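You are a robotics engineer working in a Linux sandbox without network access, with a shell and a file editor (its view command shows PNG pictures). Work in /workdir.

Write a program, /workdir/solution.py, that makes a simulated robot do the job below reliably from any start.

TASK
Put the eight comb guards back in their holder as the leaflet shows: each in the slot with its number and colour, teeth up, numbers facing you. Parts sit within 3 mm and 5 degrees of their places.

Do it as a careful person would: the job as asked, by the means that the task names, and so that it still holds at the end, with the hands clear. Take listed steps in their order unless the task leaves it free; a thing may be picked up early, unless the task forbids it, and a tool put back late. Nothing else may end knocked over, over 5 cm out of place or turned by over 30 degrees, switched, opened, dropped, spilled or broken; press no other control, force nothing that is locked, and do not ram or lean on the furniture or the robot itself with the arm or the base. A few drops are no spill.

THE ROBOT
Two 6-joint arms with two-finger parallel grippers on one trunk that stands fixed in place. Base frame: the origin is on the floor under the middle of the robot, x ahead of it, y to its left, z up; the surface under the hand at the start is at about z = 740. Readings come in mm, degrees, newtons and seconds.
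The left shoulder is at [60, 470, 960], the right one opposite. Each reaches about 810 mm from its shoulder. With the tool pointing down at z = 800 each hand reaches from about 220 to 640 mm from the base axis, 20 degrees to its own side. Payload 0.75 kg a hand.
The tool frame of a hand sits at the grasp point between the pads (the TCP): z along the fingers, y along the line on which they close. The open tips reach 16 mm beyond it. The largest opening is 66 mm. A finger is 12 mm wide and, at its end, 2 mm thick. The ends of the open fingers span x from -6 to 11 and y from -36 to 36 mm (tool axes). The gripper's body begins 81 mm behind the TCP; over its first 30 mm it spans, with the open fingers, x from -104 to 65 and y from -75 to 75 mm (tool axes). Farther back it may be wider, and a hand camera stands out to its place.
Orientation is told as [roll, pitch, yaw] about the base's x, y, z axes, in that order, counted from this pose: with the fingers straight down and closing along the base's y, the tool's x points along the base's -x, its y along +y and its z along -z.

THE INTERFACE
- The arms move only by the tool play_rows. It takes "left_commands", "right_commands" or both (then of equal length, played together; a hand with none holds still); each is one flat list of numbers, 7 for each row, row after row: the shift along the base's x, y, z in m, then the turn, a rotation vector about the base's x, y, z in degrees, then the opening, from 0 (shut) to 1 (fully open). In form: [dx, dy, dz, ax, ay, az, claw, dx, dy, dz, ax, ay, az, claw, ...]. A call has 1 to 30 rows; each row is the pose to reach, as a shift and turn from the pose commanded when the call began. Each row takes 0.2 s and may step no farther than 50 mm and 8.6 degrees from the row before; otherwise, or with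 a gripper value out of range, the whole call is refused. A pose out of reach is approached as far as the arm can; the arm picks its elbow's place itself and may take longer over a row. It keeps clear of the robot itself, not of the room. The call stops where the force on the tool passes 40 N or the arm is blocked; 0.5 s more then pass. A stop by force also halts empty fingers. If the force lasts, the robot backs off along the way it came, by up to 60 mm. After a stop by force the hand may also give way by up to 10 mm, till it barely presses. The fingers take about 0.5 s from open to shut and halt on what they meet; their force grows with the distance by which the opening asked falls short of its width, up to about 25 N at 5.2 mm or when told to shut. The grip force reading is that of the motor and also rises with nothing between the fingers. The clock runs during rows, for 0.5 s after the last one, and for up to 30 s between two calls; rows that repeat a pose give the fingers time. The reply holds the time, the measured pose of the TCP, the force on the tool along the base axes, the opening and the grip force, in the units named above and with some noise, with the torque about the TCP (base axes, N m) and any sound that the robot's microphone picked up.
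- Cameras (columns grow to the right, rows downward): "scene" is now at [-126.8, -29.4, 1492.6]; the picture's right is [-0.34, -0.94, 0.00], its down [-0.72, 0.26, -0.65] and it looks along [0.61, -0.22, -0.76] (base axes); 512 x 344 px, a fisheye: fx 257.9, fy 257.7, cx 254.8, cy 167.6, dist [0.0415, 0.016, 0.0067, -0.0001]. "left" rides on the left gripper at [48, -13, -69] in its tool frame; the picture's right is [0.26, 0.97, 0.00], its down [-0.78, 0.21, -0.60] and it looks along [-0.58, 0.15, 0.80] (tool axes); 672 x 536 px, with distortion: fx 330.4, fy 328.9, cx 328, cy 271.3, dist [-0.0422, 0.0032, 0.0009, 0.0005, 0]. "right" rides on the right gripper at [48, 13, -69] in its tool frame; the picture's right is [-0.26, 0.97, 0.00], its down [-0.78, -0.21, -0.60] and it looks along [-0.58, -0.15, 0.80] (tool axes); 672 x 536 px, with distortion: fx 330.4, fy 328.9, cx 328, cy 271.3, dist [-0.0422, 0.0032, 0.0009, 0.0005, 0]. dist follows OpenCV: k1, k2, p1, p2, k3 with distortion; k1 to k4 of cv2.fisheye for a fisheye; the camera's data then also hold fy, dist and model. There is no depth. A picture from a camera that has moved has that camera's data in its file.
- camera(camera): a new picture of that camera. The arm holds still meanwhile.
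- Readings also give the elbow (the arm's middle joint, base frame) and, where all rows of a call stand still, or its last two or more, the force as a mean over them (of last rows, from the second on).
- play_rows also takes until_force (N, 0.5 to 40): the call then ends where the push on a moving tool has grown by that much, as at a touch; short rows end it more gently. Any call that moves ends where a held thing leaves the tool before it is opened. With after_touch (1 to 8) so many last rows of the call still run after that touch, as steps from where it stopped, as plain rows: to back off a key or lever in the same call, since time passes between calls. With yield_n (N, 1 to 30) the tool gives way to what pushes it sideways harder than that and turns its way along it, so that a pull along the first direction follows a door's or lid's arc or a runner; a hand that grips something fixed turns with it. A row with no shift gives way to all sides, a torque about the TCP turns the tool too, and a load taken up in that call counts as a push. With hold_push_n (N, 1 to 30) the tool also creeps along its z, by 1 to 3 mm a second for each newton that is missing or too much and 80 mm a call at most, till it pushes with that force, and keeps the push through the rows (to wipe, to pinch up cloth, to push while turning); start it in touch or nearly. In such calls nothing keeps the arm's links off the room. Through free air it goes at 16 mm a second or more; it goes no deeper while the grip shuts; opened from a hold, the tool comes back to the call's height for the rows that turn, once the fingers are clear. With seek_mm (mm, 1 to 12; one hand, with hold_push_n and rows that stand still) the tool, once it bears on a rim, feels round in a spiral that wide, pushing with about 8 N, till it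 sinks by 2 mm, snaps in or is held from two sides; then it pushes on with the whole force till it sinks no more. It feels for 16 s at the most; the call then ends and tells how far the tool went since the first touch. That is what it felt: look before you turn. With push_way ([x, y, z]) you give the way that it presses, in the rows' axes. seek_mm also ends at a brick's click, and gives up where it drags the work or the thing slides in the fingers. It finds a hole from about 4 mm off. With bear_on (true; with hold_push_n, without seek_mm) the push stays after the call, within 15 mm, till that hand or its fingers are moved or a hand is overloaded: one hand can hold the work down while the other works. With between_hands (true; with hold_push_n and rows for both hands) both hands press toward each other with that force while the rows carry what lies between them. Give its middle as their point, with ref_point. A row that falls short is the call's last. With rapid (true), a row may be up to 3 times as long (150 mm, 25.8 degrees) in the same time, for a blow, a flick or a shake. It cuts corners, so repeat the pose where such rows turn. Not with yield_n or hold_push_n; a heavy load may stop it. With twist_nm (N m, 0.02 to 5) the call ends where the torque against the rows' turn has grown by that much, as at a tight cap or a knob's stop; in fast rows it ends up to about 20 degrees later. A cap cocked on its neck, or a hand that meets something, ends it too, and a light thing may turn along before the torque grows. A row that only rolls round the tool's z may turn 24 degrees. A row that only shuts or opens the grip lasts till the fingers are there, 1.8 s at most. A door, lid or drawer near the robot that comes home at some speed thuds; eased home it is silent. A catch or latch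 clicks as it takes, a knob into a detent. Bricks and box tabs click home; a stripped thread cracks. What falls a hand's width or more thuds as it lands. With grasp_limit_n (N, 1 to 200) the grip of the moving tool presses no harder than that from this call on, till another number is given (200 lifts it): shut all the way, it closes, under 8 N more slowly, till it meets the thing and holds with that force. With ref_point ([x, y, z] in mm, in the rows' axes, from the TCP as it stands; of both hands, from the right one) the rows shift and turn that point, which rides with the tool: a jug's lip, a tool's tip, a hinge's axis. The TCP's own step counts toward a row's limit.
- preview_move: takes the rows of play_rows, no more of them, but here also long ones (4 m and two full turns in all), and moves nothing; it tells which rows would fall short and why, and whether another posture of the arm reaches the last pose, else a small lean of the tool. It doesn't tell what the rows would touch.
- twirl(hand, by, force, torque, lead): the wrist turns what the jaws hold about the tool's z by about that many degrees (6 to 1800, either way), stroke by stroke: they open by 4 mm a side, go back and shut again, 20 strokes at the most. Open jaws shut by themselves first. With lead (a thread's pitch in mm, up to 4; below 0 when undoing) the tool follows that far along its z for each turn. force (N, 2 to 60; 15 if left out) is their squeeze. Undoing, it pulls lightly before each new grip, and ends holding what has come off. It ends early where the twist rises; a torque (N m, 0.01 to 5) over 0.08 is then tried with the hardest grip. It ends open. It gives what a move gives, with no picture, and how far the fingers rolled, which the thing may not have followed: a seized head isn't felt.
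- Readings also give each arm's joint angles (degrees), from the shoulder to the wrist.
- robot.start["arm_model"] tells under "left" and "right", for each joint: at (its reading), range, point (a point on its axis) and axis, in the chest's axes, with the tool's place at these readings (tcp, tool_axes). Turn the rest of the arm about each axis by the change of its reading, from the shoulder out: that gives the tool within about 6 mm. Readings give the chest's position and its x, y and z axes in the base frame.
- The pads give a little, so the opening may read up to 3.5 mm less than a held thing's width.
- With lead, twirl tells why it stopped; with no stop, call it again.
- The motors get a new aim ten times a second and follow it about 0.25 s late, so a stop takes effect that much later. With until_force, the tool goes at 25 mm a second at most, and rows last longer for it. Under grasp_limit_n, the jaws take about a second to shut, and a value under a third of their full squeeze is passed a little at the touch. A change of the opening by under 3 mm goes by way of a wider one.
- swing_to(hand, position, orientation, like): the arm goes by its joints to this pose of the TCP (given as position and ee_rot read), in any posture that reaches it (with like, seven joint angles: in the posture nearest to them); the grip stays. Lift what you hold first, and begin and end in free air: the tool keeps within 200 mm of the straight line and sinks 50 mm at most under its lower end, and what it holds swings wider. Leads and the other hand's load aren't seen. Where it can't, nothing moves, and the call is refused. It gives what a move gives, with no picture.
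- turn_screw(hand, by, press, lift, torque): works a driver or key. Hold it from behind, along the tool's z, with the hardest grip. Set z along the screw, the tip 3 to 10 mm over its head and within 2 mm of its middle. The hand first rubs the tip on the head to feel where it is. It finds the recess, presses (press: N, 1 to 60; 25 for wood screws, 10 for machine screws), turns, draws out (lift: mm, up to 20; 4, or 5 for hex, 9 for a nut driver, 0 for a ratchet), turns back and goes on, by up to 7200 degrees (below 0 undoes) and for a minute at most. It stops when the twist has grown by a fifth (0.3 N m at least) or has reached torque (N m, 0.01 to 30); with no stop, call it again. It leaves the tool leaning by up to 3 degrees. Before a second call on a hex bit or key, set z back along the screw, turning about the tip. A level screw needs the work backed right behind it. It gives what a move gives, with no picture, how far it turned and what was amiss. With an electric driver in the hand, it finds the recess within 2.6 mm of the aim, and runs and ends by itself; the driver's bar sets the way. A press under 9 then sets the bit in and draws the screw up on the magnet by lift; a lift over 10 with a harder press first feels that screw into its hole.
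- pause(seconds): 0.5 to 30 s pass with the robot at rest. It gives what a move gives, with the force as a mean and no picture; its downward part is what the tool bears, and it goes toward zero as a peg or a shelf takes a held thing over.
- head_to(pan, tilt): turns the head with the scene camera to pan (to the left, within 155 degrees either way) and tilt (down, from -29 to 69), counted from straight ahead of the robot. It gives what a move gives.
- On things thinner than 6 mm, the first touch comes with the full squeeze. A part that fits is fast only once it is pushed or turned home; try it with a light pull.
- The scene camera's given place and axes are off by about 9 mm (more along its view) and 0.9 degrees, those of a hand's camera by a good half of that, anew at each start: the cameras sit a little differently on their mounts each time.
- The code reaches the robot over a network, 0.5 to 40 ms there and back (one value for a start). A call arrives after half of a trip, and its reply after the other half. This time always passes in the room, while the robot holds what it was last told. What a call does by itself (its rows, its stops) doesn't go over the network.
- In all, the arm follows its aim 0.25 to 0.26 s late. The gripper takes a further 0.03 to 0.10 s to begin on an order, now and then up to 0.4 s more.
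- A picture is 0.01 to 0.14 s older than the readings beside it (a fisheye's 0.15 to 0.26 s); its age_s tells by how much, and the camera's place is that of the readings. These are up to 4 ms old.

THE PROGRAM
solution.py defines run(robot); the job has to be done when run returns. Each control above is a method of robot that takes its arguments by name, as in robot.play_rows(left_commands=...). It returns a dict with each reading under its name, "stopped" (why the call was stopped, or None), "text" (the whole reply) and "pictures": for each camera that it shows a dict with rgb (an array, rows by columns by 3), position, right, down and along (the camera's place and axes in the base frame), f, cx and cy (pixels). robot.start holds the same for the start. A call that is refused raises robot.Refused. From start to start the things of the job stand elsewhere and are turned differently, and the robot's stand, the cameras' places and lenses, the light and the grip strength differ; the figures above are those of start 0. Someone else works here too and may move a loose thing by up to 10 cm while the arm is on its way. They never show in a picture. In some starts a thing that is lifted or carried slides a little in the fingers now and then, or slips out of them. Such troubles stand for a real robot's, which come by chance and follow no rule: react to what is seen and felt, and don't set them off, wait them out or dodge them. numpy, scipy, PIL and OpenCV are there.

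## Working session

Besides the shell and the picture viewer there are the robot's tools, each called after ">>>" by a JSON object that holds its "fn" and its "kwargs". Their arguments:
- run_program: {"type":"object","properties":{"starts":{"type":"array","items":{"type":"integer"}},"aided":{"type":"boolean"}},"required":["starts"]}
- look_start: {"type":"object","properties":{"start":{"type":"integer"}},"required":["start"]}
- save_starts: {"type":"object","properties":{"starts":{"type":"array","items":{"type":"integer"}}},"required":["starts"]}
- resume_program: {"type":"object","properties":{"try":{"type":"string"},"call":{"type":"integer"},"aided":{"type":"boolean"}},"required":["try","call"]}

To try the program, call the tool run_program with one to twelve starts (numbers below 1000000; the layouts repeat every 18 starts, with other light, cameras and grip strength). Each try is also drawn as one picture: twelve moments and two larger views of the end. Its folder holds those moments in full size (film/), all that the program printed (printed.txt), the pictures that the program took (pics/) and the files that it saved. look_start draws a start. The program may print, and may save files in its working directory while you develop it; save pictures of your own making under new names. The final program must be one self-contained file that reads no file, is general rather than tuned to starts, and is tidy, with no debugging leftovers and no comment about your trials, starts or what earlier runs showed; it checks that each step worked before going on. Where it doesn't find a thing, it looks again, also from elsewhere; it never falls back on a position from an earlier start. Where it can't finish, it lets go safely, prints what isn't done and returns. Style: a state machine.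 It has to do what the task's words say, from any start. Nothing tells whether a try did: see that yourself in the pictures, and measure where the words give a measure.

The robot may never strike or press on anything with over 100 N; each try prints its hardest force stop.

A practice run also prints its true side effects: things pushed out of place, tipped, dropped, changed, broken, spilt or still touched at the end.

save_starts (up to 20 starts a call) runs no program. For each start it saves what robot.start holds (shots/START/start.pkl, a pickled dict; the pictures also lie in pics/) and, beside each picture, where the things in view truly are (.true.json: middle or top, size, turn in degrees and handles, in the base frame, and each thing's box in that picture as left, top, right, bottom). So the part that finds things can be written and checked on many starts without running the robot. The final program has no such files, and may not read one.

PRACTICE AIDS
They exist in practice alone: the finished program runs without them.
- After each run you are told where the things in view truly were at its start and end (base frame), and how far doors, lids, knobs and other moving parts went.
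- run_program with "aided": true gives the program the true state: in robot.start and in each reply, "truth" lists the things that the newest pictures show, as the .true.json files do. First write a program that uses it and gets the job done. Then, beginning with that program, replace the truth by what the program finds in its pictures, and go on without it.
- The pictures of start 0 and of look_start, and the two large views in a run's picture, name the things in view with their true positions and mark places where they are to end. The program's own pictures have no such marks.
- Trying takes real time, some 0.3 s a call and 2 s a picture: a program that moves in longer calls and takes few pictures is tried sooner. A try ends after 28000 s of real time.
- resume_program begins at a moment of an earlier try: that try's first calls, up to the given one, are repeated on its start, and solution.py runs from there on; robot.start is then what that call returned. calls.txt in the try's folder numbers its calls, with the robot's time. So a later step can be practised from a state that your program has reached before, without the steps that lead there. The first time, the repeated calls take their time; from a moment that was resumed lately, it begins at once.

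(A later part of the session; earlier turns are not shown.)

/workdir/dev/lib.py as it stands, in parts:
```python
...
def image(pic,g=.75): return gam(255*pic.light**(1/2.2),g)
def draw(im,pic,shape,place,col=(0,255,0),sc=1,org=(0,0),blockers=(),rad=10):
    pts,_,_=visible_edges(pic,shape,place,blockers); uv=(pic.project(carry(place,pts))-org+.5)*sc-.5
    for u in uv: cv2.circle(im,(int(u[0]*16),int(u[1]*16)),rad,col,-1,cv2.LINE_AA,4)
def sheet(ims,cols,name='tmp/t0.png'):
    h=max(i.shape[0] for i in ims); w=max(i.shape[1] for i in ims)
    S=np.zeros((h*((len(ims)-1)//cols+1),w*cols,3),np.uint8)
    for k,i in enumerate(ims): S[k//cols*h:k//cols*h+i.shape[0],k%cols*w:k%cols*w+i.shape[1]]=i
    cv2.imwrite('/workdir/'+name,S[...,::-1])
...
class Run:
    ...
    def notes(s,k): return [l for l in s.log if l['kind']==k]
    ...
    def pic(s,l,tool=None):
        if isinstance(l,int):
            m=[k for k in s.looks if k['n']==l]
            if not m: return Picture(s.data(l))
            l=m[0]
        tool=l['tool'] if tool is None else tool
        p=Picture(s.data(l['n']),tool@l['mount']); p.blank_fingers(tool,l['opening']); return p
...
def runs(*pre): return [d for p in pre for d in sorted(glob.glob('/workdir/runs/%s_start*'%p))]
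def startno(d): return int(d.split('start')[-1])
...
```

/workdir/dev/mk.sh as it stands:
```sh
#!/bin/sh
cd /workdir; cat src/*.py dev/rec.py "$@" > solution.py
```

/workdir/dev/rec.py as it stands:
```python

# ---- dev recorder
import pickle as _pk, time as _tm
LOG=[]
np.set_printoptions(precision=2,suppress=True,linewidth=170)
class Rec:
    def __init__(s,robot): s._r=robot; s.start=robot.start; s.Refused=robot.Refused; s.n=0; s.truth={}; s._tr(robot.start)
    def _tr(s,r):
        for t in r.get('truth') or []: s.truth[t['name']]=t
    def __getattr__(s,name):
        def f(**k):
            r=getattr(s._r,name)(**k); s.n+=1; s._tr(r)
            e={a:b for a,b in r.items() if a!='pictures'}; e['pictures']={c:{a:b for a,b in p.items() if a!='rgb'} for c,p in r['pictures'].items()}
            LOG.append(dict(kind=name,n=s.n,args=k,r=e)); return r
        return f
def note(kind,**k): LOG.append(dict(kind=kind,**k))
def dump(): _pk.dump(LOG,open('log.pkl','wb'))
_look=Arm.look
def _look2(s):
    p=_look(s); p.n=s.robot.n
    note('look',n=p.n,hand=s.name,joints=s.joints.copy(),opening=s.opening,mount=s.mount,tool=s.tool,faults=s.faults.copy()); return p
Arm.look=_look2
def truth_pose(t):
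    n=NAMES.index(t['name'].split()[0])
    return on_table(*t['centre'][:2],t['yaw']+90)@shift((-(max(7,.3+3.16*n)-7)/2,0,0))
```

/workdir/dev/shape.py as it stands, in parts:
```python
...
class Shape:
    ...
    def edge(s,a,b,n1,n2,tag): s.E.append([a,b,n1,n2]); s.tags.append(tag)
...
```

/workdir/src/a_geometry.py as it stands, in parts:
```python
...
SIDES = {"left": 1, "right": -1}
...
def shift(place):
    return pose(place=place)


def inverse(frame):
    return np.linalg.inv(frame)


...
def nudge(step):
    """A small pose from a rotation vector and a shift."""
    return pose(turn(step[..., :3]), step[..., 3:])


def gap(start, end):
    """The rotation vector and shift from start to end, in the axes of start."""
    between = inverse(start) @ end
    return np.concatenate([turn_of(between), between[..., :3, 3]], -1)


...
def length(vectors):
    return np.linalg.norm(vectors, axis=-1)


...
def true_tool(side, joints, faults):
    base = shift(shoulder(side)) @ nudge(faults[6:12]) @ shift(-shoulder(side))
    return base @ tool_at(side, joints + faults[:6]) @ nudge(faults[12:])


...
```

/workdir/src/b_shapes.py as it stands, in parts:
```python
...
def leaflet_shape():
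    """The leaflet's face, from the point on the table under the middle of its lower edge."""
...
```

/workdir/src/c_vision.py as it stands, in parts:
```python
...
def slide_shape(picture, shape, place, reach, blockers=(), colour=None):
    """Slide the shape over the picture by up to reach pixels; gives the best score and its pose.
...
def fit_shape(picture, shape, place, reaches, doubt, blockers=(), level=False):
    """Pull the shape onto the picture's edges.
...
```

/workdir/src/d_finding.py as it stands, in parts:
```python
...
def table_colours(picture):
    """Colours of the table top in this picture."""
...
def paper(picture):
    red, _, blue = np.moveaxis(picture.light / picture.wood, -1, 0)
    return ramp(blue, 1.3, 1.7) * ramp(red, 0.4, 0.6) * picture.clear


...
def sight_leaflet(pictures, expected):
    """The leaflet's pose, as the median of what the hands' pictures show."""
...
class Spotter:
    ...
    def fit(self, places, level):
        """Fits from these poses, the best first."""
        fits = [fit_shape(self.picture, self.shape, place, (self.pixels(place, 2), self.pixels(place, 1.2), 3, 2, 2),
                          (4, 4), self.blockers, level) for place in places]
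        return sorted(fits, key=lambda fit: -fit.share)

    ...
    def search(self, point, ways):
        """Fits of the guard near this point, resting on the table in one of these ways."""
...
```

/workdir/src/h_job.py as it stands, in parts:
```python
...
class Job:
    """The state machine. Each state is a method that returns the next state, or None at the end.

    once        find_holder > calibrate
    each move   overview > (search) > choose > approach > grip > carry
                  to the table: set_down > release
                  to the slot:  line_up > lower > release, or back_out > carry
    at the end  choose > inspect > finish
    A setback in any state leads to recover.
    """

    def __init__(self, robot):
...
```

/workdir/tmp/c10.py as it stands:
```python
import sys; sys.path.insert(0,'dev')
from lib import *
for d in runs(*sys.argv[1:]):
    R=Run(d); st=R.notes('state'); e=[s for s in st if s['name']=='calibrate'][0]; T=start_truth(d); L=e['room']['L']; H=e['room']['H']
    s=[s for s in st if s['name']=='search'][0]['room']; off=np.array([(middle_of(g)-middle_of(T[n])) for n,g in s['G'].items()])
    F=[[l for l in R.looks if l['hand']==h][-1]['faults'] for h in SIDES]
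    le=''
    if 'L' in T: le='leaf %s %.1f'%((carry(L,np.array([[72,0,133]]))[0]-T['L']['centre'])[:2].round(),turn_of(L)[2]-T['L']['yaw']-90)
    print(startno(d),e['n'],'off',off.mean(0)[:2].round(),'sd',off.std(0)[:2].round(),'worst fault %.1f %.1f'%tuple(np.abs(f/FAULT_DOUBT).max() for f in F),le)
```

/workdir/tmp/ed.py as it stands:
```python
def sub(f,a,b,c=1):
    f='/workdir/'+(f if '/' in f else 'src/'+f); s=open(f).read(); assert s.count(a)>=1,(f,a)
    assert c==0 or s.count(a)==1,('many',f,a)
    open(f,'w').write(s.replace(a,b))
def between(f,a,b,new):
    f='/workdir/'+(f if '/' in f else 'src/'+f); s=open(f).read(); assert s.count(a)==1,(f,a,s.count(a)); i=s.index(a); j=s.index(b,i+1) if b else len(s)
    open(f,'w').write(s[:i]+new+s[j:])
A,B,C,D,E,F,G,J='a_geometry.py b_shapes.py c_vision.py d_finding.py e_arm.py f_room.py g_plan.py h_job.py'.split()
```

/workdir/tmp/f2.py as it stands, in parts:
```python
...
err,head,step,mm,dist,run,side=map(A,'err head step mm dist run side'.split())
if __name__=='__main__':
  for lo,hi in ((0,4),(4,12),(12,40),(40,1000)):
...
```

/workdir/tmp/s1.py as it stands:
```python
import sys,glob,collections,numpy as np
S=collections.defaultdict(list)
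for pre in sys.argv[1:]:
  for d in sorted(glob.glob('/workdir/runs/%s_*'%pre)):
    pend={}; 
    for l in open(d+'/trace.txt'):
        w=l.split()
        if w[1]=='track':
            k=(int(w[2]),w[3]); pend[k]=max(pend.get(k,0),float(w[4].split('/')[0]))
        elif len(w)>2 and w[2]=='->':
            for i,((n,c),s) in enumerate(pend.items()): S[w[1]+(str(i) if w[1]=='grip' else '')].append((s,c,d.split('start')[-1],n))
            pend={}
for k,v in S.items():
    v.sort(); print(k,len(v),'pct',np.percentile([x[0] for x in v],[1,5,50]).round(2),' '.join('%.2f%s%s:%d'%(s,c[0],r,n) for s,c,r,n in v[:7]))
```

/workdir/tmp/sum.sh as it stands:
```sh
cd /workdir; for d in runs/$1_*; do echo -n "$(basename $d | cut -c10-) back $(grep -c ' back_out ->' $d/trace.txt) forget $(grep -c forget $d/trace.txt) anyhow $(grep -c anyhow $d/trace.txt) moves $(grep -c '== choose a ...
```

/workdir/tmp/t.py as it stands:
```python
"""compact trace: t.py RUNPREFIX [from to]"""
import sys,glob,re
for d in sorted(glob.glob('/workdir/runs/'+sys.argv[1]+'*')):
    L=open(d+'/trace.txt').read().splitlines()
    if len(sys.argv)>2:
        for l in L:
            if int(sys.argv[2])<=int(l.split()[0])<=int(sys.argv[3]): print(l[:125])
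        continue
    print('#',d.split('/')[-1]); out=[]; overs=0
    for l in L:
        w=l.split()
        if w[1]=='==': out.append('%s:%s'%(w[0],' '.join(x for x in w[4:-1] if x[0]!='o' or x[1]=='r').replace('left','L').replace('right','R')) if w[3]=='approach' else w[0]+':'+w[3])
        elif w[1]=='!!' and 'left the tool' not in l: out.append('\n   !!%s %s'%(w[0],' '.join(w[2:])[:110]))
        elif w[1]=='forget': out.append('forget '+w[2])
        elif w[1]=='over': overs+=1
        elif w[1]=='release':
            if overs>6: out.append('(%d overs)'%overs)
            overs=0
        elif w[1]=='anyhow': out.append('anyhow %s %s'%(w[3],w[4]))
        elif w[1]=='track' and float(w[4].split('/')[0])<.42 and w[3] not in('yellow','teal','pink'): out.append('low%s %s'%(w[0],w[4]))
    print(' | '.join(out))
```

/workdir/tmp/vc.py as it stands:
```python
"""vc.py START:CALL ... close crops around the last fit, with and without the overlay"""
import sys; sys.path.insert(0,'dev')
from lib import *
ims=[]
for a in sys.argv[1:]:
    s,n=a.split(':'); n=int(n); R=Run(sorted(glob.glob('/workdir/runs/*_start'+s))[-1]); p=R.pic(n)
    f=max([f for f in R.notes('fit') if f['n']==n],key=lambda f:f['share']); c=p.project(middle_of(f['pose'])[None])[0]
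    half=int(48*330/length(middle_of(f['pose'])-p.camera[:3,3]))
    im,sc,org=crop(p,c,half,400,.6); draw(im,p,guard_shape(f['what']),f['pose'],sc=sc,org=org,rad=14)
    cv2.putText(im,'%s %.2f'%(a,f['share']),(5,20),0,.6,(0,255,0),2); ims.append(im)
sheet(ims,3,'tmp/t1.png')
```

```bash
cd /workdir; export OMP_NUM_THREADS=1 OPENBLAS_NUM_THREADS=1; cat > tmp/c13.py <<'EOF'
import sys; sys.path.insert(0,'dev')
from lib import *
def views(d):
    R=Run(d); st=R.notes('state'); end=[s for s in st if s['name']=='calibrate'][0]; H=end['room']['H']; woods={}; out=[]
    F={h:[l for l in R.looks if l['hand']==h][-1]['faults'] for h in SIDES}
    for l in R.looks:
        if l['n']>end['n']: break
        p=R.pic(l,true_tool(SIDES[l['hand']],l['joints'],F[l['hand']])); w=woods.get(l['hand'],np.array([(0.4,0.25,0.12)],np.float32))
        if len(w)<6000: w=np.r_[w,table_colours(p)]
        woods[l['hand']]=w; p.wood=np.median(w,0); p.n=l['n']
        if l['opening']<60 or length(l['tool'][:3,3]-H[:3,3])>290 or abs(l['tool'][2,3]-950)<8 and abs(abs(l['tool'][1,3])-300)<8: continue
        out.append(p)
    return H,H@inverse(st[0]['room']['H'])@st[0]['room']['L'],out
if __name__=='__main__':
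  ims=[]
  for d in sys.argv[1:]:
    H,expected,P=views(d); shape=leaflet_shape(); print(d,'scene',gap(H,expected)[[3,4,2]]); o=[]
    for picture in P:
        place = slide_shape(picture, shape, expected, 35, colour=paper(picture))[1]
        fits = [fit_shape(picture, shape, start, (20, 12, 8, 5, 3, 3), (2, 12), level=True)
                for start in (expected, shift((place - expected)[:3, 3] * (1, 1, 0)) @ expected)]
        best = max(fits, key=lambda fit: fit.share); o.append('%d:%.2f/%d(%.0f %.0f %.0f|%.1f)'%(picture.n,best.share,best.seen,*gap(H,best.pose)[[3,4,5,2]]))
        if best.seen>40 and len(ims)<8:
            im=image(picture,.6).copy(); draw(im,picture,shape,best.pose,rad=40,col=(255,0,0)); im=cv2.resize(im,(400,319),interpolation=cv2.INTER_AREA); cv2.putText(im,'%d %.2f'%(picture.n,best.share),(5,20),0,.6,(0,255,255),2); ims.append(im)
    print(' '.join(o))
  sheet(ims,4)
EOF
python tmp/c13.py 027_start155 026_start141 026_start140 026_start137
```

```text
027_start155 scene [ 181.47 -110.99   -0.45]
13:0.00/0(181 -111 0|-0.5) 15:0.44/105(164 -110 5|0.6) 17:0.67/70(172 -119 7|1.8) 19:0.55/144(169 -112 6|0.1) 21:0.63/151(161 -107 5|1.6) 23:0.57/109(153 -107 -1|0.8) 25:0.40/40(178 -110 -5|1.5) 29:0.49/40(173 -102 4|1.8) 33:0.72/138(153 -112 -1|2.4) 35:0.54/141(152 -107 3|1.1) 37:0.75/127(154 -105 5|1.4) 40:0.53/145(173 -114 7|1.9) 42:0.57/105(170 -98 0|2.0) 44:0.77/142(156 -111 4|2.9) 54:0.09/39(154 -90 -6|-0.8) 56:0.64/76(153 -100 -2|2.1) 59:0.00/0(181 -111 0|-0.5) 61:0.53/49(168 -89 -9|0.6) 63:0.54/79(192 -83 7|-0.3) 65:0.47/131(180 -94 4|1.4) 68:0.00/0(181 -111 0|-0.5)
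026_start141 scene [149.83  94.2    1.04]
12:0.89/47(149 90 -0|1.8) 14:0.65/32(148 100 -7|1.4) 16:0.98/101(119 97 3|1.6) 19:0.90/31(145 84 4|1.7) 22:0.56/36(144 103 2|1.5) 24:0.53/40(135 92 3|1.7) 26:0.44/59(136 100 -0|3.2) 37:0.85/55(150 93 0|1.5) 40:0.98/52(120 99 4|1.4) 43:0.56/146(142 90 4|2.0) 45:0.68/120(138 94 6|1.7) 47:0.53/159(142 92 6|1.9) 50:0.00/0(150 94 0|1.0) 52:0.99/26(123 107 -1|1.5)
026_start140 scene [143.6  -66.99  -9.76]
12:0.98/89(121 -58 3|-9.8) 14:0.97/127(121 -59 4|-9.5) 16:0.91/128(124 -70 -3|-9.8) 19:0.88/84(132 -74 -6|-9.8) 22:0.99/27(137 -66 -9|-9.9) 25:0.91/143(136 -56 4|-9.9) 27:0.80/91(135 -52 5|-10.0) 38:0.98/24(127 -52 -4|-9.7) 40:0.73/39(128 -55 4|-9.9) 43:0.97/56(133 -50 -5|-10.2) 45:0.57/116(141 -59 5|-10.2) 47:0.85/124(121 -60 1|-9.7) 50:0.99/11(122 -62 -0|-9.6) 52:0.00/0(144 -67 0|-9.8)
026_start137 scene [ 167.66 -107.75    1.05]
12:0.88/110(156 -111 5|2.4) 14:0.51/143(159 -111 10|1.0) 16:0.96/114(147 -102 2|2.2) 19:0.98/71(158 -114 -3|2.4) 22:0.78/42(154 -104 -2|2.3) 25:0.64/94(164 -98 3|2.0) 27:0.60/92(155 -96 -1|1.8) 38:0.99/23(164 -108 -7|2.0) 41:0.74/37(155 -94 3|1.6) 44:0.50/100(171 -89 1|2.3) 46:0.65/74(156 -109 3|2.5) 48:0.54/150(152 -100 2|1.0) 51:0.00/0(168 -108 0|1.0) 53:0.00/0(168 -108 0|1.0)
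```

View /workdir/tmp/t0.png

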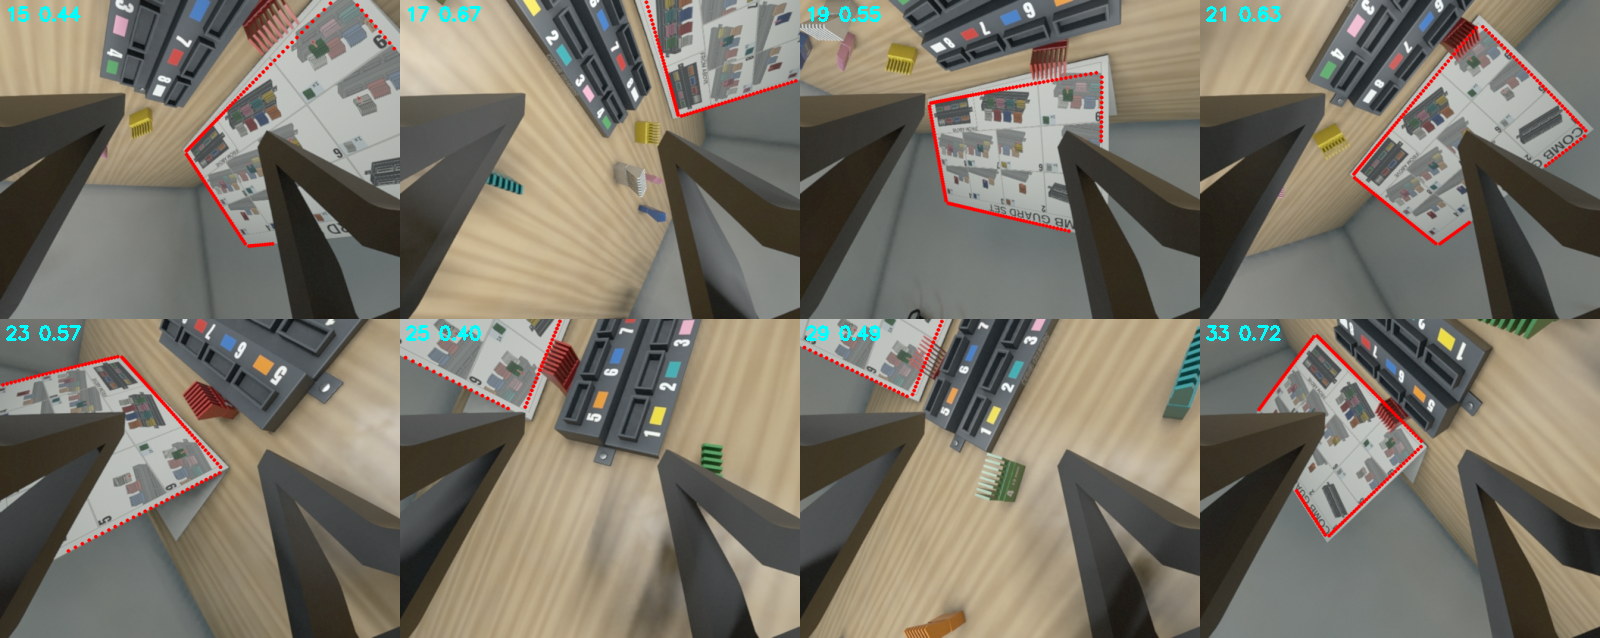

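```bash
cd /workdir; export OMP_NUM_THREADS=1 OPENBLAS_NUM_THREADS=1; cat > tmp/e13.py <<'EOF'
import sys; sys.path.insert(0,'/workdir/tmp')
from ed import *
between(D,'def sight_leaflet(','def has_changed','''def sight_leaflet(pictures, expected):
    """The leaflet's pose that the hands' pictures together bear out best; its printed frames can pass for its edge."""
    tries = [(0, expected)]
    for nearer in (0, 12, 24, 36):
        place = expected @ shift(-nearer * X)
        for reaches in ((20, 12, 8, 5, 3), (12, 8, 5, 3), (5, 3, 3)):
            fits = [fit_shape(picture, leaflet_shape(), place, reaches, (2, 12), level=True) for picture in pictures]
            fits = [fit for fit in fits if fit.share > 0.5 and fit.seen > 25]
            if len(fits) > 2:
                place = place @ nudge(np.median([gap(place, fit.pose) for fit in fits], 0) * (0, 0, 1, 1, 1, 0))
        tries.append((sum(fit.share * fit.seen for fit in fits), place))
    return max(tries, key=lambda found: found[0])[1]


''')
EOF
python tmp/e13.py; python tmp/lint.py; cat > tmp/c14.py <<'EOF'
import sys; sys.path.insert(0,'tmp')
from c13 import *
for d in runs(*sys.argv[1:]):
    if startno(d)==152: continue
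    H,e,P=views(d); t=time.time(); L=sight_leaflet(P,e); print(startno(d)%18,'%d(%.0f %.0f %.1f)'%(startno(d),*gap(H,L)[[3,4,2]]),'%.0f'%gap(H,e)[3],'%.1f'%(time.time()-t),flush=True)
EOF
(python tmp/c14.py 021 022 024 025 > tmp/o1.txt &); python tmp/c14.py 023 026 027 > tmp/o2.txt; sleep 15; cat tmp/o1.txt tmp/o2.txt | sort -n | awk '{if($1!=k){printf "\n%s ",$1;k=$1}; printf "%s %s %s ",$2,$3,$4}'; tail -1 tmp/o2.txt
```

```text
once: []
attr never read: set()
lines 2017 over 120: 0
108(123 51 -5.6) 126(122 52 -5.6) 144(123 51 -5.6) 
1 109(127 -84 12.4) 127(127 -84 12.4) 145(126 -84 12.4) 
2 110(158 12 -2.5) 128(157 13 -2.6) 146(157 13 -2.5) 
3 111(146 86 2.0) 129(146 86 2.0) 147(146 87 1.9) 
4 130(149 47 1.5) 148(149 47 1.5) 58(149 47 1.6) 
5 131(144 -20 -2.9) 149(144 -19 -2.9) 
6 132(151 49 -4.9) 150(151 49 -4.9) 
7 133(140 39 6.7) 151(140 40 6.7) 
8 134(130 -63 -4.0) 62(129 -62 -4.0) 
9 135(130 -54 9.6) 153(129 -53 9.5) 
10 100(162 -75 2.6) 136(161 -76 2.6) 154(162 -76 2.6) 
11 101(148 -102 2.3) 137(147 -102 2.2) 155(147 -102 2.3) 
12 102(152 41 2.9) 120(152 40 2.9) 138(151 40 2.9) 156(152 41 2.8) 66(152 40 2.9) 
13 103(143 86 -2.1) 121(143 86 -2.1) 139(145 85 -2.1) 157(145 86 -2.1) 
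14 104(121 -60 -9.9) 122(122 -60 -9.8) 140(121 -59 -9.9) 158(122 -60 -9.8) 
15 105(120 95 1.6) 123(120 95 1.6) 141(120 96 1.6) 159(120 95 1.7) 
16 106(133 -91 -9.3) 124(133 -91 -9.4) 142(134 -91 -9.3) 
17 107(155 42 1.1) 125(155 42 1.0) 143(155 42 1.0) 15 159(120 95 1.7) 130 1.4
```

```bash
cd /workdir; sh dev/mk.sh dev/log.py
```

```text
(no output)
```

>>> {"fn": "run_program", "kwargs": {"starts": [160,161,162,163,164,165,166,167,168,169,170,171]}}

```text
start 160: the program ran to its end; ended at 898 s after 436 calls; force stops 0; side effects: none; picture: runs/028_start160/film.png
truly, at the start (base frame, mm): yellow comb guard middle [538.0, -291.0, 766.0], turned -37.0 degrees; teal comb guard middle [583.0, 500.0, 767.0], turned 84.0 degrees; pink comb guard middle [412.0, -221.0, 768.0], turned -103.0 degrees; green comb guard middle [586.0, 368.0, 769.0], turned -145.0 degrees; orange comb guard middle [389.0, 336.0, 770.0], turned 157.0 degrees; blue comb guard middle [546.0, -125.0, 771.0], turned 16.0 degrees; red comb guard middle [348.0, 63.0, 772.0], turned 1.0 degrees; white comb guard middle [422.0, -149.0, 773.0], turned 148.0 degrees
truly, at the end (base frame, mm): yellow comb guard middle [522.0, 120.0, 780.0], turned -90.0 degrees; teal comb guard middle [522.0, 60.0, 781.0], turned -90.0 degrees; pink comb guard middle [522.0, 0.0, 782.0], turned -90.0 degrees; green comb guard middle [523.0, -60.0, 783.0], turned -90.0 degrees; orange comb guard middle [590.0, 120.0, 804.0], turned -90.0 degrees; blue comb guard middle [592.0, 60.0, 805.0], turned -90.0 degrees; red comb guard middle [594.0, 0.0, 806.0], turned -90.0 degrees; white comb guard middle [595.0, -60.0, 807.0], turned -89.0 degrees
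All eight guards are in the holder.
cpu 80

start 161: the program ran to its end; ended at 847 s after 397 calls; force stops 0; side effects: none; picture: runs/028_start161/film.png
truly, at the start (base frame, mm): yellow comb guard middle [543.0, -187.0, 766.0], turned -14.0 degrees; teal comb guard middle [379.0, -74.0, 767.0], turned -148.0 degrees; pink comb guard middle [462.0, -283.0, 768.0], turned -106.0 degrees; green comb guard middle [645.0, 193.0, 769.0], turned -153.0 degrees; orange comb guard middle [438.0, 37.0, 770.0], turned 75.0 degrees; blue comb guard middle [328.0, -13.0, 771.0], turned 123.0 degrees; red comb guard middle [686.0, 343.0, 772.0], turned -139.0 degrees; white comb guard middle [448.0, -103.0, 773.0], turned 89.0 degrees
truly, at the end (base frame, mm): yellow comb guard middle [522.0, 120.0, 780.0], turned -90.0 degrees; teal comb guard middle [522.0, 60.0, 781.0], turned -90.0 degrees; pink comb guard middle [522.0, 0.0, 782.0], turned -90.0 degrees; green comb guard middle [523.0, -60.0, 783.0], turned -90.0 degrees; orange comb guard middle [590.0, 120.0, 804.0], turned -90.0 degrees; blue comb guard middle [592.0, 60.0, 805.0], turned -90.0 degrees; red comb guard middle [594.0, 0.0, 806.0], turned -90.0 degrees; white comb guard middle [595.0, -60.0, 807.0], turned -89.0 degrees
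All eight guards are in the holder.
cpu 75

start 162: the program ran to its end; ended at 948 s after 458 calls; force stops 0; side effects: none; picture: runs/028_start162/film.png
truly, at the start (base frame, mm): yellow comb guard middle [574.0, -305.0, 766.0], turned -16.0 degrees; teal comb guard middle [456.0, 78.0, 767.0], turned 6.0 degrees; pink comb guard middle [314.0, -321.0, 768.0], turned -149.0 degrees; green comb guard middle [582.0, 391.0, 769.0], turned 17.0 degrees; orange comb guard middle [620.0, 301.0, 770.0], turned -90.0 degrees; blue comb guard middle [488.0, -177.0, 771.0], turned -101.0 degrees; red comb guard middle [455.0, 407.0, 772.0], turned 67.0 degrees; white comb guard middle [385.0, 53.0, 773.0], turned -36.0 degrees
truly, at the end (base frame, mm): yellow comb guard middle [522.0, 120.0, 780.0], turned -90.0 degrees; teal comb guard middle [522.0, 60.0, 781.0], turned -90.0 degrees; pink comb guard middle [522.0, 0.0, 782.0], turned -90.0 degrees; green comb guard middle [523.0, -60.0, 783.0], turned -90.0 degrees; orange comb guard middle [590.0, 120.0, 804.0], turned -90.0 degrees; blue comb guard middle [591.0, 60.0, 805.0], turned -90.0 degrees; red comb guard middle [593.0, 0.0, 806.0], turned -90.0 degrees; white comb guard middle [595.0, -60.0, 807.0], turned -90.0 degrees
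All eight guards are in the holder.
cpu 84

start 163: the program ran to its end; ended at 996 s after 450 calls; force stops 0; side effects: none; picture: runs/028_start163/film.png
truly, at the start (base frame, mm): yellow comb guard middle [373.0, -71.0, 766.0], turned -57.0 degrees; teal comb guard middle [423.0, 54.0, 767.0], turned 57.0 degrees; pink comb guard middle [548.0, -338.0, 768.0], turned 120.0 degrees; green comb guard middle [628.0, 266.0, 769.0], turned -56.0 degrees; orange comb guard middle [728.0, 285.0, 770.0], turned -123.0 degrees; blue comb guard middle [417.0, 154.0, 771.0], turned -75.0 degrees; red comb guard middle [293.0, 113.0, 772.0], turned -154.0 degrees; white comb guard middle [509.0, -188.0, 773.0], turned 88.0 degrees
truly, at the end (base frame, mm): yellow comb guard middle [522.0, 120.0, 780.0], turned -90.0 degrees; teal comb guard middle [522.0, 60.0, 781.0], turned -90.0 degrees; pink comb guard middle [522.0, 0.0, 782.0], turned -90.0 degrees; green comb guard middle [523.0, -60.0, 783.0], turned -90.0 degrees; orange comb guard middle [590.0, 120.0, 804.0], turned -90.0 degrees; blue comb guard middle [591.0, 60.0, 805.0], turned -90.0 degrees; red comb guard middle [593.0, 0.0, 806.0], turned -90.0 degrees; white comb guard middle [595.0, -60.0, 807.0], turned -90.0 degrees
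All eight guards are in the holder.
cpu 130

start 164: the program ran to its end; ended at 914 s after 425 calls; force stops 0; side effects: none; picture: runs/028_start164/film.png
truly, at the start (base frame, mm): yellow comb guard middle [468.0, -245.0, 766.0], turned 106.0 degrees; teal comb guard middle [426.0, 15.0, 767.0], turned -156.0 degrees; pink comb guard middle [700.0, -266.0, 768.0], turned -5.0 degrees; green comb guard middle [599.0, 288.0, 769.0], turned 65.0 degrees; orange comb guard middle [450.0, 340.0, 770.0], turned 106.0 degrees; blue comb guard middle [346.0, -193.0, 771.0], turned 108.0 degrees; red comb guard middle [401.0, 136.0, 772.0], turned -33.0 degrees; white comb guard middle [362.0, -397.0, 773.0], turned 88.0 degrees
truly, at the end (base frame, mm): yellow comb guard middle [522.0, 120.0, 780.0], turned -90.0 degrees; teal comb guard middle [522.0, 60.0, 781.0], turned -90.0 degrees; pink comb guard middle [522.0, 0.0, 782.0], turned -90.0 degrees; green comb guard middle [523.0, -60.0, 783.0], turned -90.0 degrees; orange comb guard middle [590.0, 120.0, 804.0], turned -90.0 degrees; blue comb guard middle [591.0, 60.0, 805.0], turned -90.0 degrees; red comb guard middle [593.0, 0.0, 806.0], turned -90.0 degrees; white comb guard middle [595.0, -60.0, 807.0], turned -90.0 degrees
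All eight guards are in the holder.
cpu 102

start 165: the program ran to its end; ended at 829 s after 377 calls; force stops 0; side effects: none; picture: runs/028_start165/film.png
truly, at the start (base frame, mm): yellow comb guard middle [556.0, -159.0, 766.0], turned 80.0 degrees; teal comb guard middle [269.0, 197.0, 767.0], turned 104.0 degrees; pink comb guard middle [359.0, -94.0, 768.0], turned 52.0 degrees; green comb guard middle [412.0, 68.0, 769.0], turned 165.0 degrees; orange comb guard middle [497.0, 329.0, 770.0], turned 142.0 degrees; blue comb guard middle [656.0, -157.0, 771.0], turned 97.0 degrees; red comb guard middle [430.0, -43.0, 772.0], turned 151.0 degrees; white comb guard middle [416.0, -258.0, 773.0], turned -172.0 degrees
truly, at the end (base frame, mm): yellow comb guard middle [522.0, 120.0, 780.0], turned -90.0 degrees; teal comb guard middle [522.0, 61.0, 781.0], turned -90.0 degrees; pink comb guard middle [522.0, 0.0, 782.0], turned -90.0 degrees; green comb guard middle [523.0, -60.0, 783.0], turned -90.0 degrees; orange comb guard middle [590.0, 121.0, 804.0], turned -90.0 degrees; blue comb guard middle [591.0, 61.0, 805.0], turned -90.0 degrees; red comb guard middle [593.0, 0.0, 806.0], turned -91.0 degrees; white comb guard middle [595.0, -60.0, 807.0], turned -90.0 degrees
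All eight guards are in the holder.
cpu 86

start 166: the program ran to its end; ended at 831 s after 391 calls; force stops 0; side effects: none; picture: runs/028_start166/film.png
truly, at the start (base frame, mm): yellow comb guard middle [463.0, -299.0, 766.0], turned 144.0 degrees; teal comb guard middle [384.0, -147.0, 767.0], turned 40.0 degrees; pink comb guard middle [434.0, 38.0, 768.0], turned 27.0 degrees; green comb guard middle [587.0, 138.0, 769.0], turned -89.0 degrees; orange comb guard middle [440.0, 169.0, 770.0], turned 34.0 degrees; blue comb guard middle [541.0, -482.0, 771.0], turned 124.0 degrees; red comb guard middle [449.0, 102.0, 772.0], turned 149.0 degrees; white comb guard middle [492.0, -353.0, 773.0], turned 168.0 degrees
truly, at the end (base frame, mm): yellow comb guard middle [522.0, 20.0, 780.0], turned -90.0 degrees; teal comb guard middle [522.0, -40.0, 781.0], turned -90.0 degrees; pink comb guard middle [522.0, -100.0, 782.0], turned -90.0 degrees; green comb guard middle [524.0, -160.0, 783.0], turned -90.0 degrees; orange comb guard middle [590.0, 20.0, 804.0], turned -90.0 degrees; blue comb guard middle [592.0, -40.0, 805.0], turned -90.0 degrees; red comb guard middle [593.0, -100.0, 806.0], turned -90.0 degrees; white comb guard middle [595.0, -160.0, 807.0], turned -90.0 degrees
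All eight guards are in the holder.
cpu 82

start 167: the program ran to its end; ended at 780 s after 369 calls; force stops 0; side effects: none; picture: runs/028_start167/film.png
truly, at the start (base frame, mm): yellow comb guard middle [298.0, -195.0, 766.0], turned -140.0 degrees; teal comb guard middle [416.0, -12.0, 767.0], turned -137.0 degrees; pink comb guard middle [430.0, -276.0, 768.0], turned 157.0 degrees; green comb guard middle [640.0, 218.0, 769.0], turned -7.0 degrees; orange comb guard middle [557.0, 284.0, 770.0], turned -22.0 degrees; blue comb guard middle [651.0, 51.0, 771.0], turned -104.0 degrees; red comb guard middle [436.0, 163.0, 772.0], turned -110.0 degrees; white comb guard middle [420.0, -205.0, 773.0], turned 106.0 degrees
truly, at the end (base frame, mm): yellow comb guard middle [522.0, 120.0, 780.0], turned -90.0 degrees; teal comb guard middle [522.0, 60.0, 781.0], turned -90.0 degrees; pink comb guard middle [522.0, 0.0, 782.0], turned -90.0 degrees; green comb guard middle [523.0, -60.0, 783.0], turned -90.0 degrees; orange comb guard middle [590.0, 120.0, 804.0], turned -90.0 degrees; blue comb guard middle [591.0, 60.0, 805.0], turned -90.0 degrees; red comb guard middle [593.0, 0.0, 806.0], turned -90.0 degrees; white comb guard middle [595.0, -60.0, 807.0], turned -89.0 degrees
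All eight guards are in the holder.
cpu 71

start 168: the program ran to its end; ended at 872 s after 398 calls; force stops 0; side effects: none; picture: runs/028_start168/film.png
truly, at the start (base frame, mm): yellow comb guard middle [597.0, -159.0, 766.0], turned -172.0 degrees; teal comb guard middle [645.0, 367.0, 767.0], turned 158.0 degrees; pink comb guard middle [316.0, -2.0, 768.0], turned -74.0 degrees; green comb guard middle [343.0, 118.0, 769.0], turned 57.0 degrees; orange comb guard middle [519.0, 358.0, 770.0], turned 27.0 degrees; blue comb guard middle [644.0, -59.0, 771.0], turned 50.0 degrees; red comb guard middle [424.0, -46.0, 772.0], turned -74.0 degrees; white comb guard middle [396.0, -294.0, 773.0], turned -161.0 degrees
truly, at the end (base frame, mm): yellow comb guard middle [522.0, 120.0, 780.0], turned -90.0 degrees; teal comb guard middle [522.0, 60.0, 781.0], turned -90.0 degrees; pink comb guard middle [522.0, 0.0, 782.0], turned -90.0 degrees; green comb guard middle [524.0, -59.0, 783.0], turned -90.0 degrees; orange comb guard middle [590.0, 120.0, 804.0], turned -90.0 degrees; blue comb guard middle [592.0, 60.0, 805.0], turned -90.0 degrees; red comb guard middle [593.0, 1.0, 806.0], turned -90.0 degrees; white comb guard middle [595.0, -60.0, 807.0], turned -90.0 degrees
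All eight guards are in the holder.
cpu 117

start 169: the program ran to its end; ended at 935 s after 440 calls; force stops 0; side effects: none; picture: runs/028_start169/film.png
truly, at the start (base frame, mm): yellow comb guard middle [411.0, -308.0, 766.0], turned 84.0 degrees; teal comb guard middle [445.0, 48.0, 767.0], turned 73.0 degrees; pink comb guard middle [443.0, -132.0, 768.0], turned 24.0 degrees; green comb guard middle [457.0, 289.0, 769.0], turned 137.0 degrees; orange comb guard middle [587.0, 310.0, 770.0], turned -85.0 degrees; blue comb guard middle [628.0, 45.0, 771.0], turned -92.0 degrees; red comb guard middle [294.0, 51.0, 772.0], turned -94.0 degrees; white comb guard middle [417.0, -33.0, 773.0], turned 180.0 degrees
truly, at the end (base frame, mm): yellow comb guard middle [521.0, 121.0, 780.0], turned -90.0 degrees; teal comb guard middle [522.0, 61.0, 781.0], turned -90.0 degrees; pink comb guard middle [522.0, 0.0, 782.0], turned -90.0 degrees; green comb guard middle [523.0, -60.0, 783.0], turned -90.0 degrees; orange comb guard middle [590.0, 120.0, 804.0], turned -90.0 degrees; blue comb guard middle [592.0, 60.0, 805.0], turned -90.0 degrees; red comb guard middle [593.0, 0.0, 806.0], turned -90.0 degrees; white comb guard middle [595.0, -60.0, 807.0], turned -90.0 degrees
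All eight guards are in the holder.
cpu 73

start 170: the program ran to its end; ended at 916 s after 436 calls; force stops 0; side effects: none; picture: runs/028_start170/film.png
truly, at the start (base frame, mm): yellow comb guard middle [431.0, -212.0, 766.0], turned -153.0 degrees; teal comb guard middle [608.0, 94.0, 767.0], turned 144.0 degrees; pink comb guard middle [447.0, -95.0, 768.0], turned -105.0 degrees; green comb guard middle [530.0, 170.0, 769.0], turned 144.0 degrees; orange comb guard middle [630.0, -89.0, 770.0], turned -104.0 degrees; blue comb guard middle [333.0, -506.0, 771.0], turned 87.0 degrees; red comb guard middle [339.0, 69.0, 772.0], turned 135.0 degrees; white comb guard middle [614.0, -393.0, 773.0], turned 32.0 degrees
truly, at the end (base frame, mm): yellow comb guard middle [522.0, -80.0, 780.0], turned -90.0 degrees; teal comb guard middle [522.0, -140.0, 781.0], turned -89.0 degrees; pink comb guard middle [522.0, -200.0, 782.0], turned -90.0 degrees; green comb guard middle [523.0, -260.0, 783.0], turned -90.0 degrees; orange comb guard middle [590.0, -80.0, 804.0], turned -90.0 degrees; blue comb guard middle [592.0, -140.0, 805.0], turned -90.0 degrees; red comb guard middle [593.0, -200.0, 806.0], turned -90.0 degrees; white comb guard middle [595.0, -260.0, 807.0], turned -89.0 degrees; clear heater lid middle [550.0, 635.0, 794.0], turned -87.0 degrees
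All eight guards are in the holder.
cpu 86

start 171: the program ran to its end; ended at 807 s after 383 calls; force stops 0; side effects: none; picture: runs/028_start171/film.png
truly, at the start (base frame, mm): yellow comb guard middle [583.0, -390.0, 766.0], turned 83.0 degrees; teal comb guard middle [407.0, 70.0, 767.0], turned -76.0 degrees; pink comb guard middle [561.0, -298.0, 768.0], turned -151.0 degrees; green comb guard middle [289.0, 187.0, 769.0], turned 51.0 degrees; orange comb guard middle [666.0, 216.0, 770.0], turned 80.0 degrees; blue comb guard middle [417.0, -78.0, 771.0], turned -91.0 degrees; red comb guard middle [483.0, 209.0, 772.0], turned -126.0 degrees; white comb guard middle [485.0, -348.0, 773.0], turned 171.0 degrees; comb guard leaflet middle [774.0, -58.0, 873.0], turned -80.0 degrees
truly, at the end (base frame, mm): yellow comb guard middle [522.0, 70.0, 780.0], turned -90.0 degrees; teal comb guard middle [522.0, 10.0, 781.0], turned -90.0 degrees; pink comb guard middle [522.0, -50.0, 782.0], turned -90.0 degrees; green comb guard middle [523.0, -110.0, 783.0], turned -90.0 degrees; orange comb guard middle [590.0, 70.0, 804.0], turned -90.0 degrees; blue comb guard middle [592.0, 10.0, 805.0], turned -90.0 degrees; red comb guard middle [593.0, -50.0, 806.0], turned -89.0 degrees; white comb guard middle [594.0, -110.0, 807.0], turned -90.0 degrees
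All eight guards are in the holder.
cpu 89
```

```bash
cd /workdir; export OMP_NUM_THREADS=1; sh tmp/sum.sh 028; python tmp/c10.py 028 | cut -c1-70; python tmp/s1.py 027 028
```

```text
160 back 0 forget 0 anyhow 0 moves 13 overs 34 search 52 77 
161 back 0 forget 0 anyhow 0 moves 12 overs 29 search 54 73 
162 back 1 forget 1 anyhow 0 moves 13 overs 37 search 54 88 
163 back 1 forget 0 anyhow 2 moves 14 overs 29 search 52 78 
164 back 0 forget 0 anyhow 0 moves 13 overs 30 search 54 83 
165 back 0 forget 0 anyhow 0 moves 11 overs 28 search 52 77 
166 back 1 forget 0 anyhow 0 moves 11 overs 33 search 55 80 
167 back 0 forget 0 anyhow 0 moves 11 overs 28 search 52 73 
168 back 0 forget 0 anyhow 1 moves 12 overs 27 search 54 86 
169 back 0 forget 1 anyhow 0 moves 14 overs 27 search 52 73 
170 back 0 forget 1 anyhow 0 moves 13 overs 31 search 53 85 
171 back 0 forget 0 anyhow 0 moves 12 overs 25 search 52 75 
160 52 off [1. 2.] sd [1. 1.] worst fault 1.5 1.3 
161 54 off [5. 3.] sd [1. 1.] worst fault 1.3 1.6 
162 54 off [0. 2.] sd [1. 1.] worst fault 1.4 1.4 
163 52 off [ 4. -6.] sd [3. 1.] worst fault 1.2 1.7 
164 54 off [3. 0.] sd [1. 1.] worst fault 1.2 1.4 
165 52 off [6. 5.] sd [2. 1.] worst fault 1.6 1.6 leaf [-19.   6.] 0.3
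166 55 off [-1.  0.] sd [1. 1.] worst fault 1.3 1.3 
167 52 off [-3. -2.] sd [2. 1.] worst fault 1.2 1.4 
168 54 off [ 4. -5.] sd [2. 1.] worst fault 1.5 1.5 
169 52 off [6. 6.] sd [2. 1.] worst fault 1.5 1.1 
170 53 off [9. 3.] sd [1. 1.] worst fault 1.7 1.2 leaf [-12.   7.] 0.3
171 52 off [-1. -3.] sd [1. 1.] worst fault 1.0 1.5 leaf [-22.  -5.] -
approach 300 pct [0.41 0.54 0.71] 0.34y160:250 0.38y162:265 0.38y163:247 0.41y161:238 0.47b164:118 0.48y159:249 0.51p164:320
grip0 300 pct [0.42 0.54 0.7 ] 0.33b164:120 0.37p164:322 0.42t163:298 0.42y163:249 0.44y160:252 0.45b156:139 0.47b155:211
grip1 300 pct [0.44 0.58 0.7 ] 0.22p164:326 0.40t163:302 0.41b164:124 0.44b155:215 0.48b159:123 0.50t170:307 0.50y159:255
carry 322 pct [0.51 0.55 0.7 ] 0.44t149:289 0.47p164:328 0.51b155:217 0.51t163:305 0.52t153:310 0.52t157:299 0.52t164:304
set_down 108 pct [0.41 0.48 0.68] 0.39p164:330 0.41t163:307 0.43b164:128 0.43t159:308 0.47b155:221 0.48g168:353 0.49g164:380
release 300 pct [0.49 0.57 0.72] 0.40t163:312 0.44y161:255 0.48g164:385 0.49y162:282 0.49y163:263 0.50y158:272 0.50y164:260
line_up 315 pct [0.51 0.57 0.67] 0.33t149:291 0.45t155:379 0.45t164:306 0.51t153:299 0.51t165:279 0.52t157:303 0.53g155:460
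lower 410 pct [0.44 0.56 0.71] 0.29t149:295 0.31t149:293 0.39t164:310 0.43t164:308 0.44t155:383 0.48t155:381 0.50t167:274
inspect 192 pct [0.41 0.53 0.74] 0.35g170:434 0.36y168:394 0.41t148:383 0.41t152:537 0.46t170:432 0.46y165:373 0.48y159:429
search 5 pct [0.16 0.16 0.18] 0.16o170:60 0.17o152:72 0.18b151:61 0.21b169:59 0.27t162:77
recover 8 pct [0.02 0.02 0.08] 0.02t152:352 0.03g152:460 0.03r152:160 0.08t152:392 0.09r152:215 0.15r152:230 0.22r152:199
```

```bash
cd /workdir; export OMP_NUM_THREADS=1; python tmp/t.py 027_start149 283 300 | cut -c1-110; for d in runs/027_* runs/028_*; do grep -h -B9 ' back_out ->' $d/trace.txt | grep ' over (' | sed "s/^/$(basename $d | cut -c10-) /" | cut -c1-100; done; python tmp/vc.py 149:289 149:291 149:295 164:120 164:308 155:383
```

```text
283    track 283 teal 0.59/405 0.2 -0.2 0.1 -0.0 -0.1 -0.4 0.1s
283    track 283 teal 0.30/403 -0.1 -0.0 0.1 0.8 -0.1 2.7 0.1s
287    track 287 teal 0.61/385 0.2 -0.7 -0.0 -0.5 0.4 -0.1 0.1s
287 grip -> carry 0s open 42.2
289    track 289 teal 0.44/390 -0.0 -0.1 -0.1 0.1 -0.0 -0.1 1.1s
289 carry -> line_up 1s teal left W24@44u o62 >SLOT [0.1]
291    track 291 teal 0.33/391 0.1 -0.1 -0.1 0.0 0.0 -0.0 1.0s
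291    holder 291 0.52/564 -0.0 -0.1 -0.0 -0.1 -0.0 -0.1
291   over (16.0, 0) 0.0 -0.0 -0.1 0.7 0.1 0.6 False q 52.2 54.7
291 line_up -> lower 1s 
293    track 293 teal 0.31/338 -0.1 0.2 0.1 -0.1 -0.0 -0.0 1.1s
293    holder 293 0.41/564 -0.0 -0.1 0.0 -0.3 -0.2 -0.1
293   over (6.0, 0) -0.1 0.0 0.1 0.4 0.2 -0.3 False q 52.8 55.7
295    track 295 teal 0.29/328 -0.2 1.7 -0.1 -0.5 -0.1 -0.2 1.1s
295    holder 295 0.37/555 0.0 -0.0 0.0 -0.3 -0.1 -0.0
295   over (0, 0) 0.0 -0.2 0.1 1.0 -0.1 0.4 False q 53.4 55.6
295 lower -> release 2s 
298    holder 298 0.83/958 0.0 -0.1 0.0 -0.1 -0.2 -0.2
298    track 298 teal 0.61/305 -0.5 -1.1 -0.3 0.2 -0.4 0.8 0.1s
298    track 298 teal 0.39/330 -0.7 -0.9 0.5 1.6 -0.2 2.2 0.1s
298   seat teal True
298 release -> overview 0s 
149 130   over (6.0, 0) -0.2 -0.1 -0.2 1.4 -0.9 4.3 False q 50.4 58.8
149 132   over (0, 0) -0.1 1.2 0.0 1.4 -0.8 10.3 False q 50.4 59.3
149 134   over (-4, 0) -0.3 5.5 0.1 0.1 -0.4 11.0 True q 49.9 61.9
150 303   over (16.0, 0) 0.0 -4.4 -0.0 2.9 -0.7 -1.9 True q 50.1 78.8
151 147   over (0, 0) -0.1 0.7 -0.1 1.2 -1.0 10.2 False q 53.5 62.5
151 149   over (-4, 0) 0.1 2.4 -0.2 1.4 -1.0 14.4 False q 53.8 63.1
151 151   over (-4, 0) 0.1 2.3 -0.2 1.6 -1.0 14.5 False q 54.1 65.0
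153 303   over (6.0, 0) -0.1 -0.5 -0.0 1.7 -1.2 4.4 False q 57.2 53.3
153 305   over (0, 0) -0.1 -0.8 0.0 1.8 -1.2 10.3 False q 57.2 53.5
153 307   over (-4, 0) -0.2 -0.6 0.1 1.8 -1.3 14.4 False q 57.1 53.6
162 211   over (0, 0) -0.5 -0.3 0.2 1.0 -1.4 10.3 False q 64.8 45.1
162 213   over (-4, 0) -0.1 -0.4 -0.0 1.9 -1.5 14.5 False q 65.0 44.7
162 215   over (-4, 0) 0.2 -0.3 -0.1 2.2 -1.7 14.8 False q 65.4 44.5
163 121   over (16.0, 0) 0.0 0.2 0.0 -0.6 -0.2 -1.3 False q 60.9 33.9
163 123   over (6.0, 0) -0.1 -0.2 0.3 0.6 -1.5 5.0 False q 61.2 34.2
163 125   over (6.0, 0) -0.4 -0.5 0.2 2.1 -1.3 6.9 False q 61.0 33.9
166 150   over (16.0, 0) -0.0 -0.2 -0.1 -0.6 -0.0 3.3 False q 60.1 37.0
166 152   over (6.0, 0) 0.5 -0.4 -0.5 2.5 2.3 9.4 False q 61.3 35.6
166 154   over (6.0, 0) 0.3 -0.1 0.2 1.3 1.4 5.1 False q 60.7 37.6
```

View /workdir/tmp/t1.png

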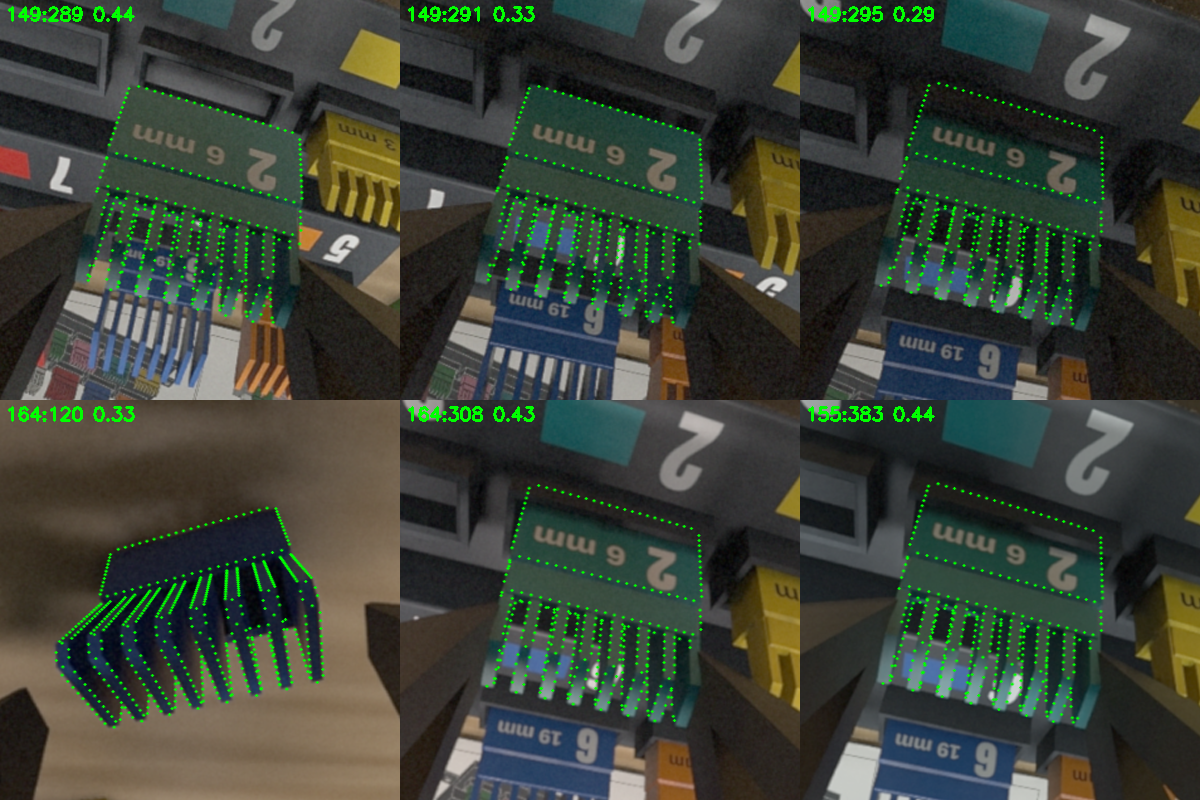

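```bash
cd /workdir; export OMP_NUM_THREADS=1; cat > tmp/s2.py <<'EOF'
import sys,glob,re,collections,numpy as np
np.set_printoptions(precision=2,suppress=True,linewidth=170)
A=[]
for pre in sys.argv[1:]:
  for d in sorted(glob.glob('/workdir/runs/%s_*'%pre)):
    seq=[]; mv=None
    for l in open(d+'/trace.txt'):
        w=l.split()
        if w[1]=='carry' and w[3]=='line_up': mv=(w[5],w[6],w[7]); seq=[]
        elif w[1]=='over':
            m=re.search(r'\((.*), (.*)\) (.*) (True|False) q (.*)',l); seq.append((float(m[1]),float(m[2]),np.array(m[3].split(),float),np.array(m[5].split(),float),int(w[0])))
        elif w[1]=='lower': A.append((d.split('start')[-1],mv,seq,w[3]))
print(len(A),'attempts',sum(a[3]=='back_out' for a in A),'back')
for arm in('left','right'):
  for back in(0,1):
    S=[a for a in A if a[1][1]==arm and (a[1][0] in('orange','blue','red','white'))==back]
    e16=np.array([[s[2] for s in a[2] if s[0]==16][-1][3:] for a in S]); e6=np.array([[s[2] for s in a[2] if s[0]==6][0][3:] for a in S]); ok=np.array([a[3]=='release' for a in S])
    e0=np.array([a[2][-1][2][3:] for a in S])
    print(arm,'back' if back else 'front',len(S),'fail',(~ok).sum(),'e16',e16.mean(0),e16.std(0),'e6',e6[ok].mean(0),e6[ok].std(0),'e0',e0[ok].mean(0))
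for a in A:
    if a[3]=='back_out': print(a[0],*a[1],'q3 %.0f'%a[2][0][3][1],' | '.join('%g: %.1f %.1f h%.1f'%(s[0],*s[2][3:5],s[2][5]+s[0]) for s in a[2]))
h=np.array([s[2][5]+s[0] for a in A for s in a[2] if s[0]==6 ]); print(np.histogram(h,np.arange(2,16))[0])
EOF
python tmp/s2.py 021 022 026 027 028
```

```text
Traceback (most recent call last):
  File "/workdir/tmp/s2.py", line 11, in <module>
    m=re.search(r'\((.*), (.*)\) (.*) (True|False) q (.*)',l); seq.append((float(m[1]),float(m[2]),np.array(m[3].split(),float),np.array(m[5].split(),float),int(w[0])))
                                                                           ~~~~~^^^^^^
ValueError: could not convert string to float: 'np.float64(-1.251558192909954)'
```

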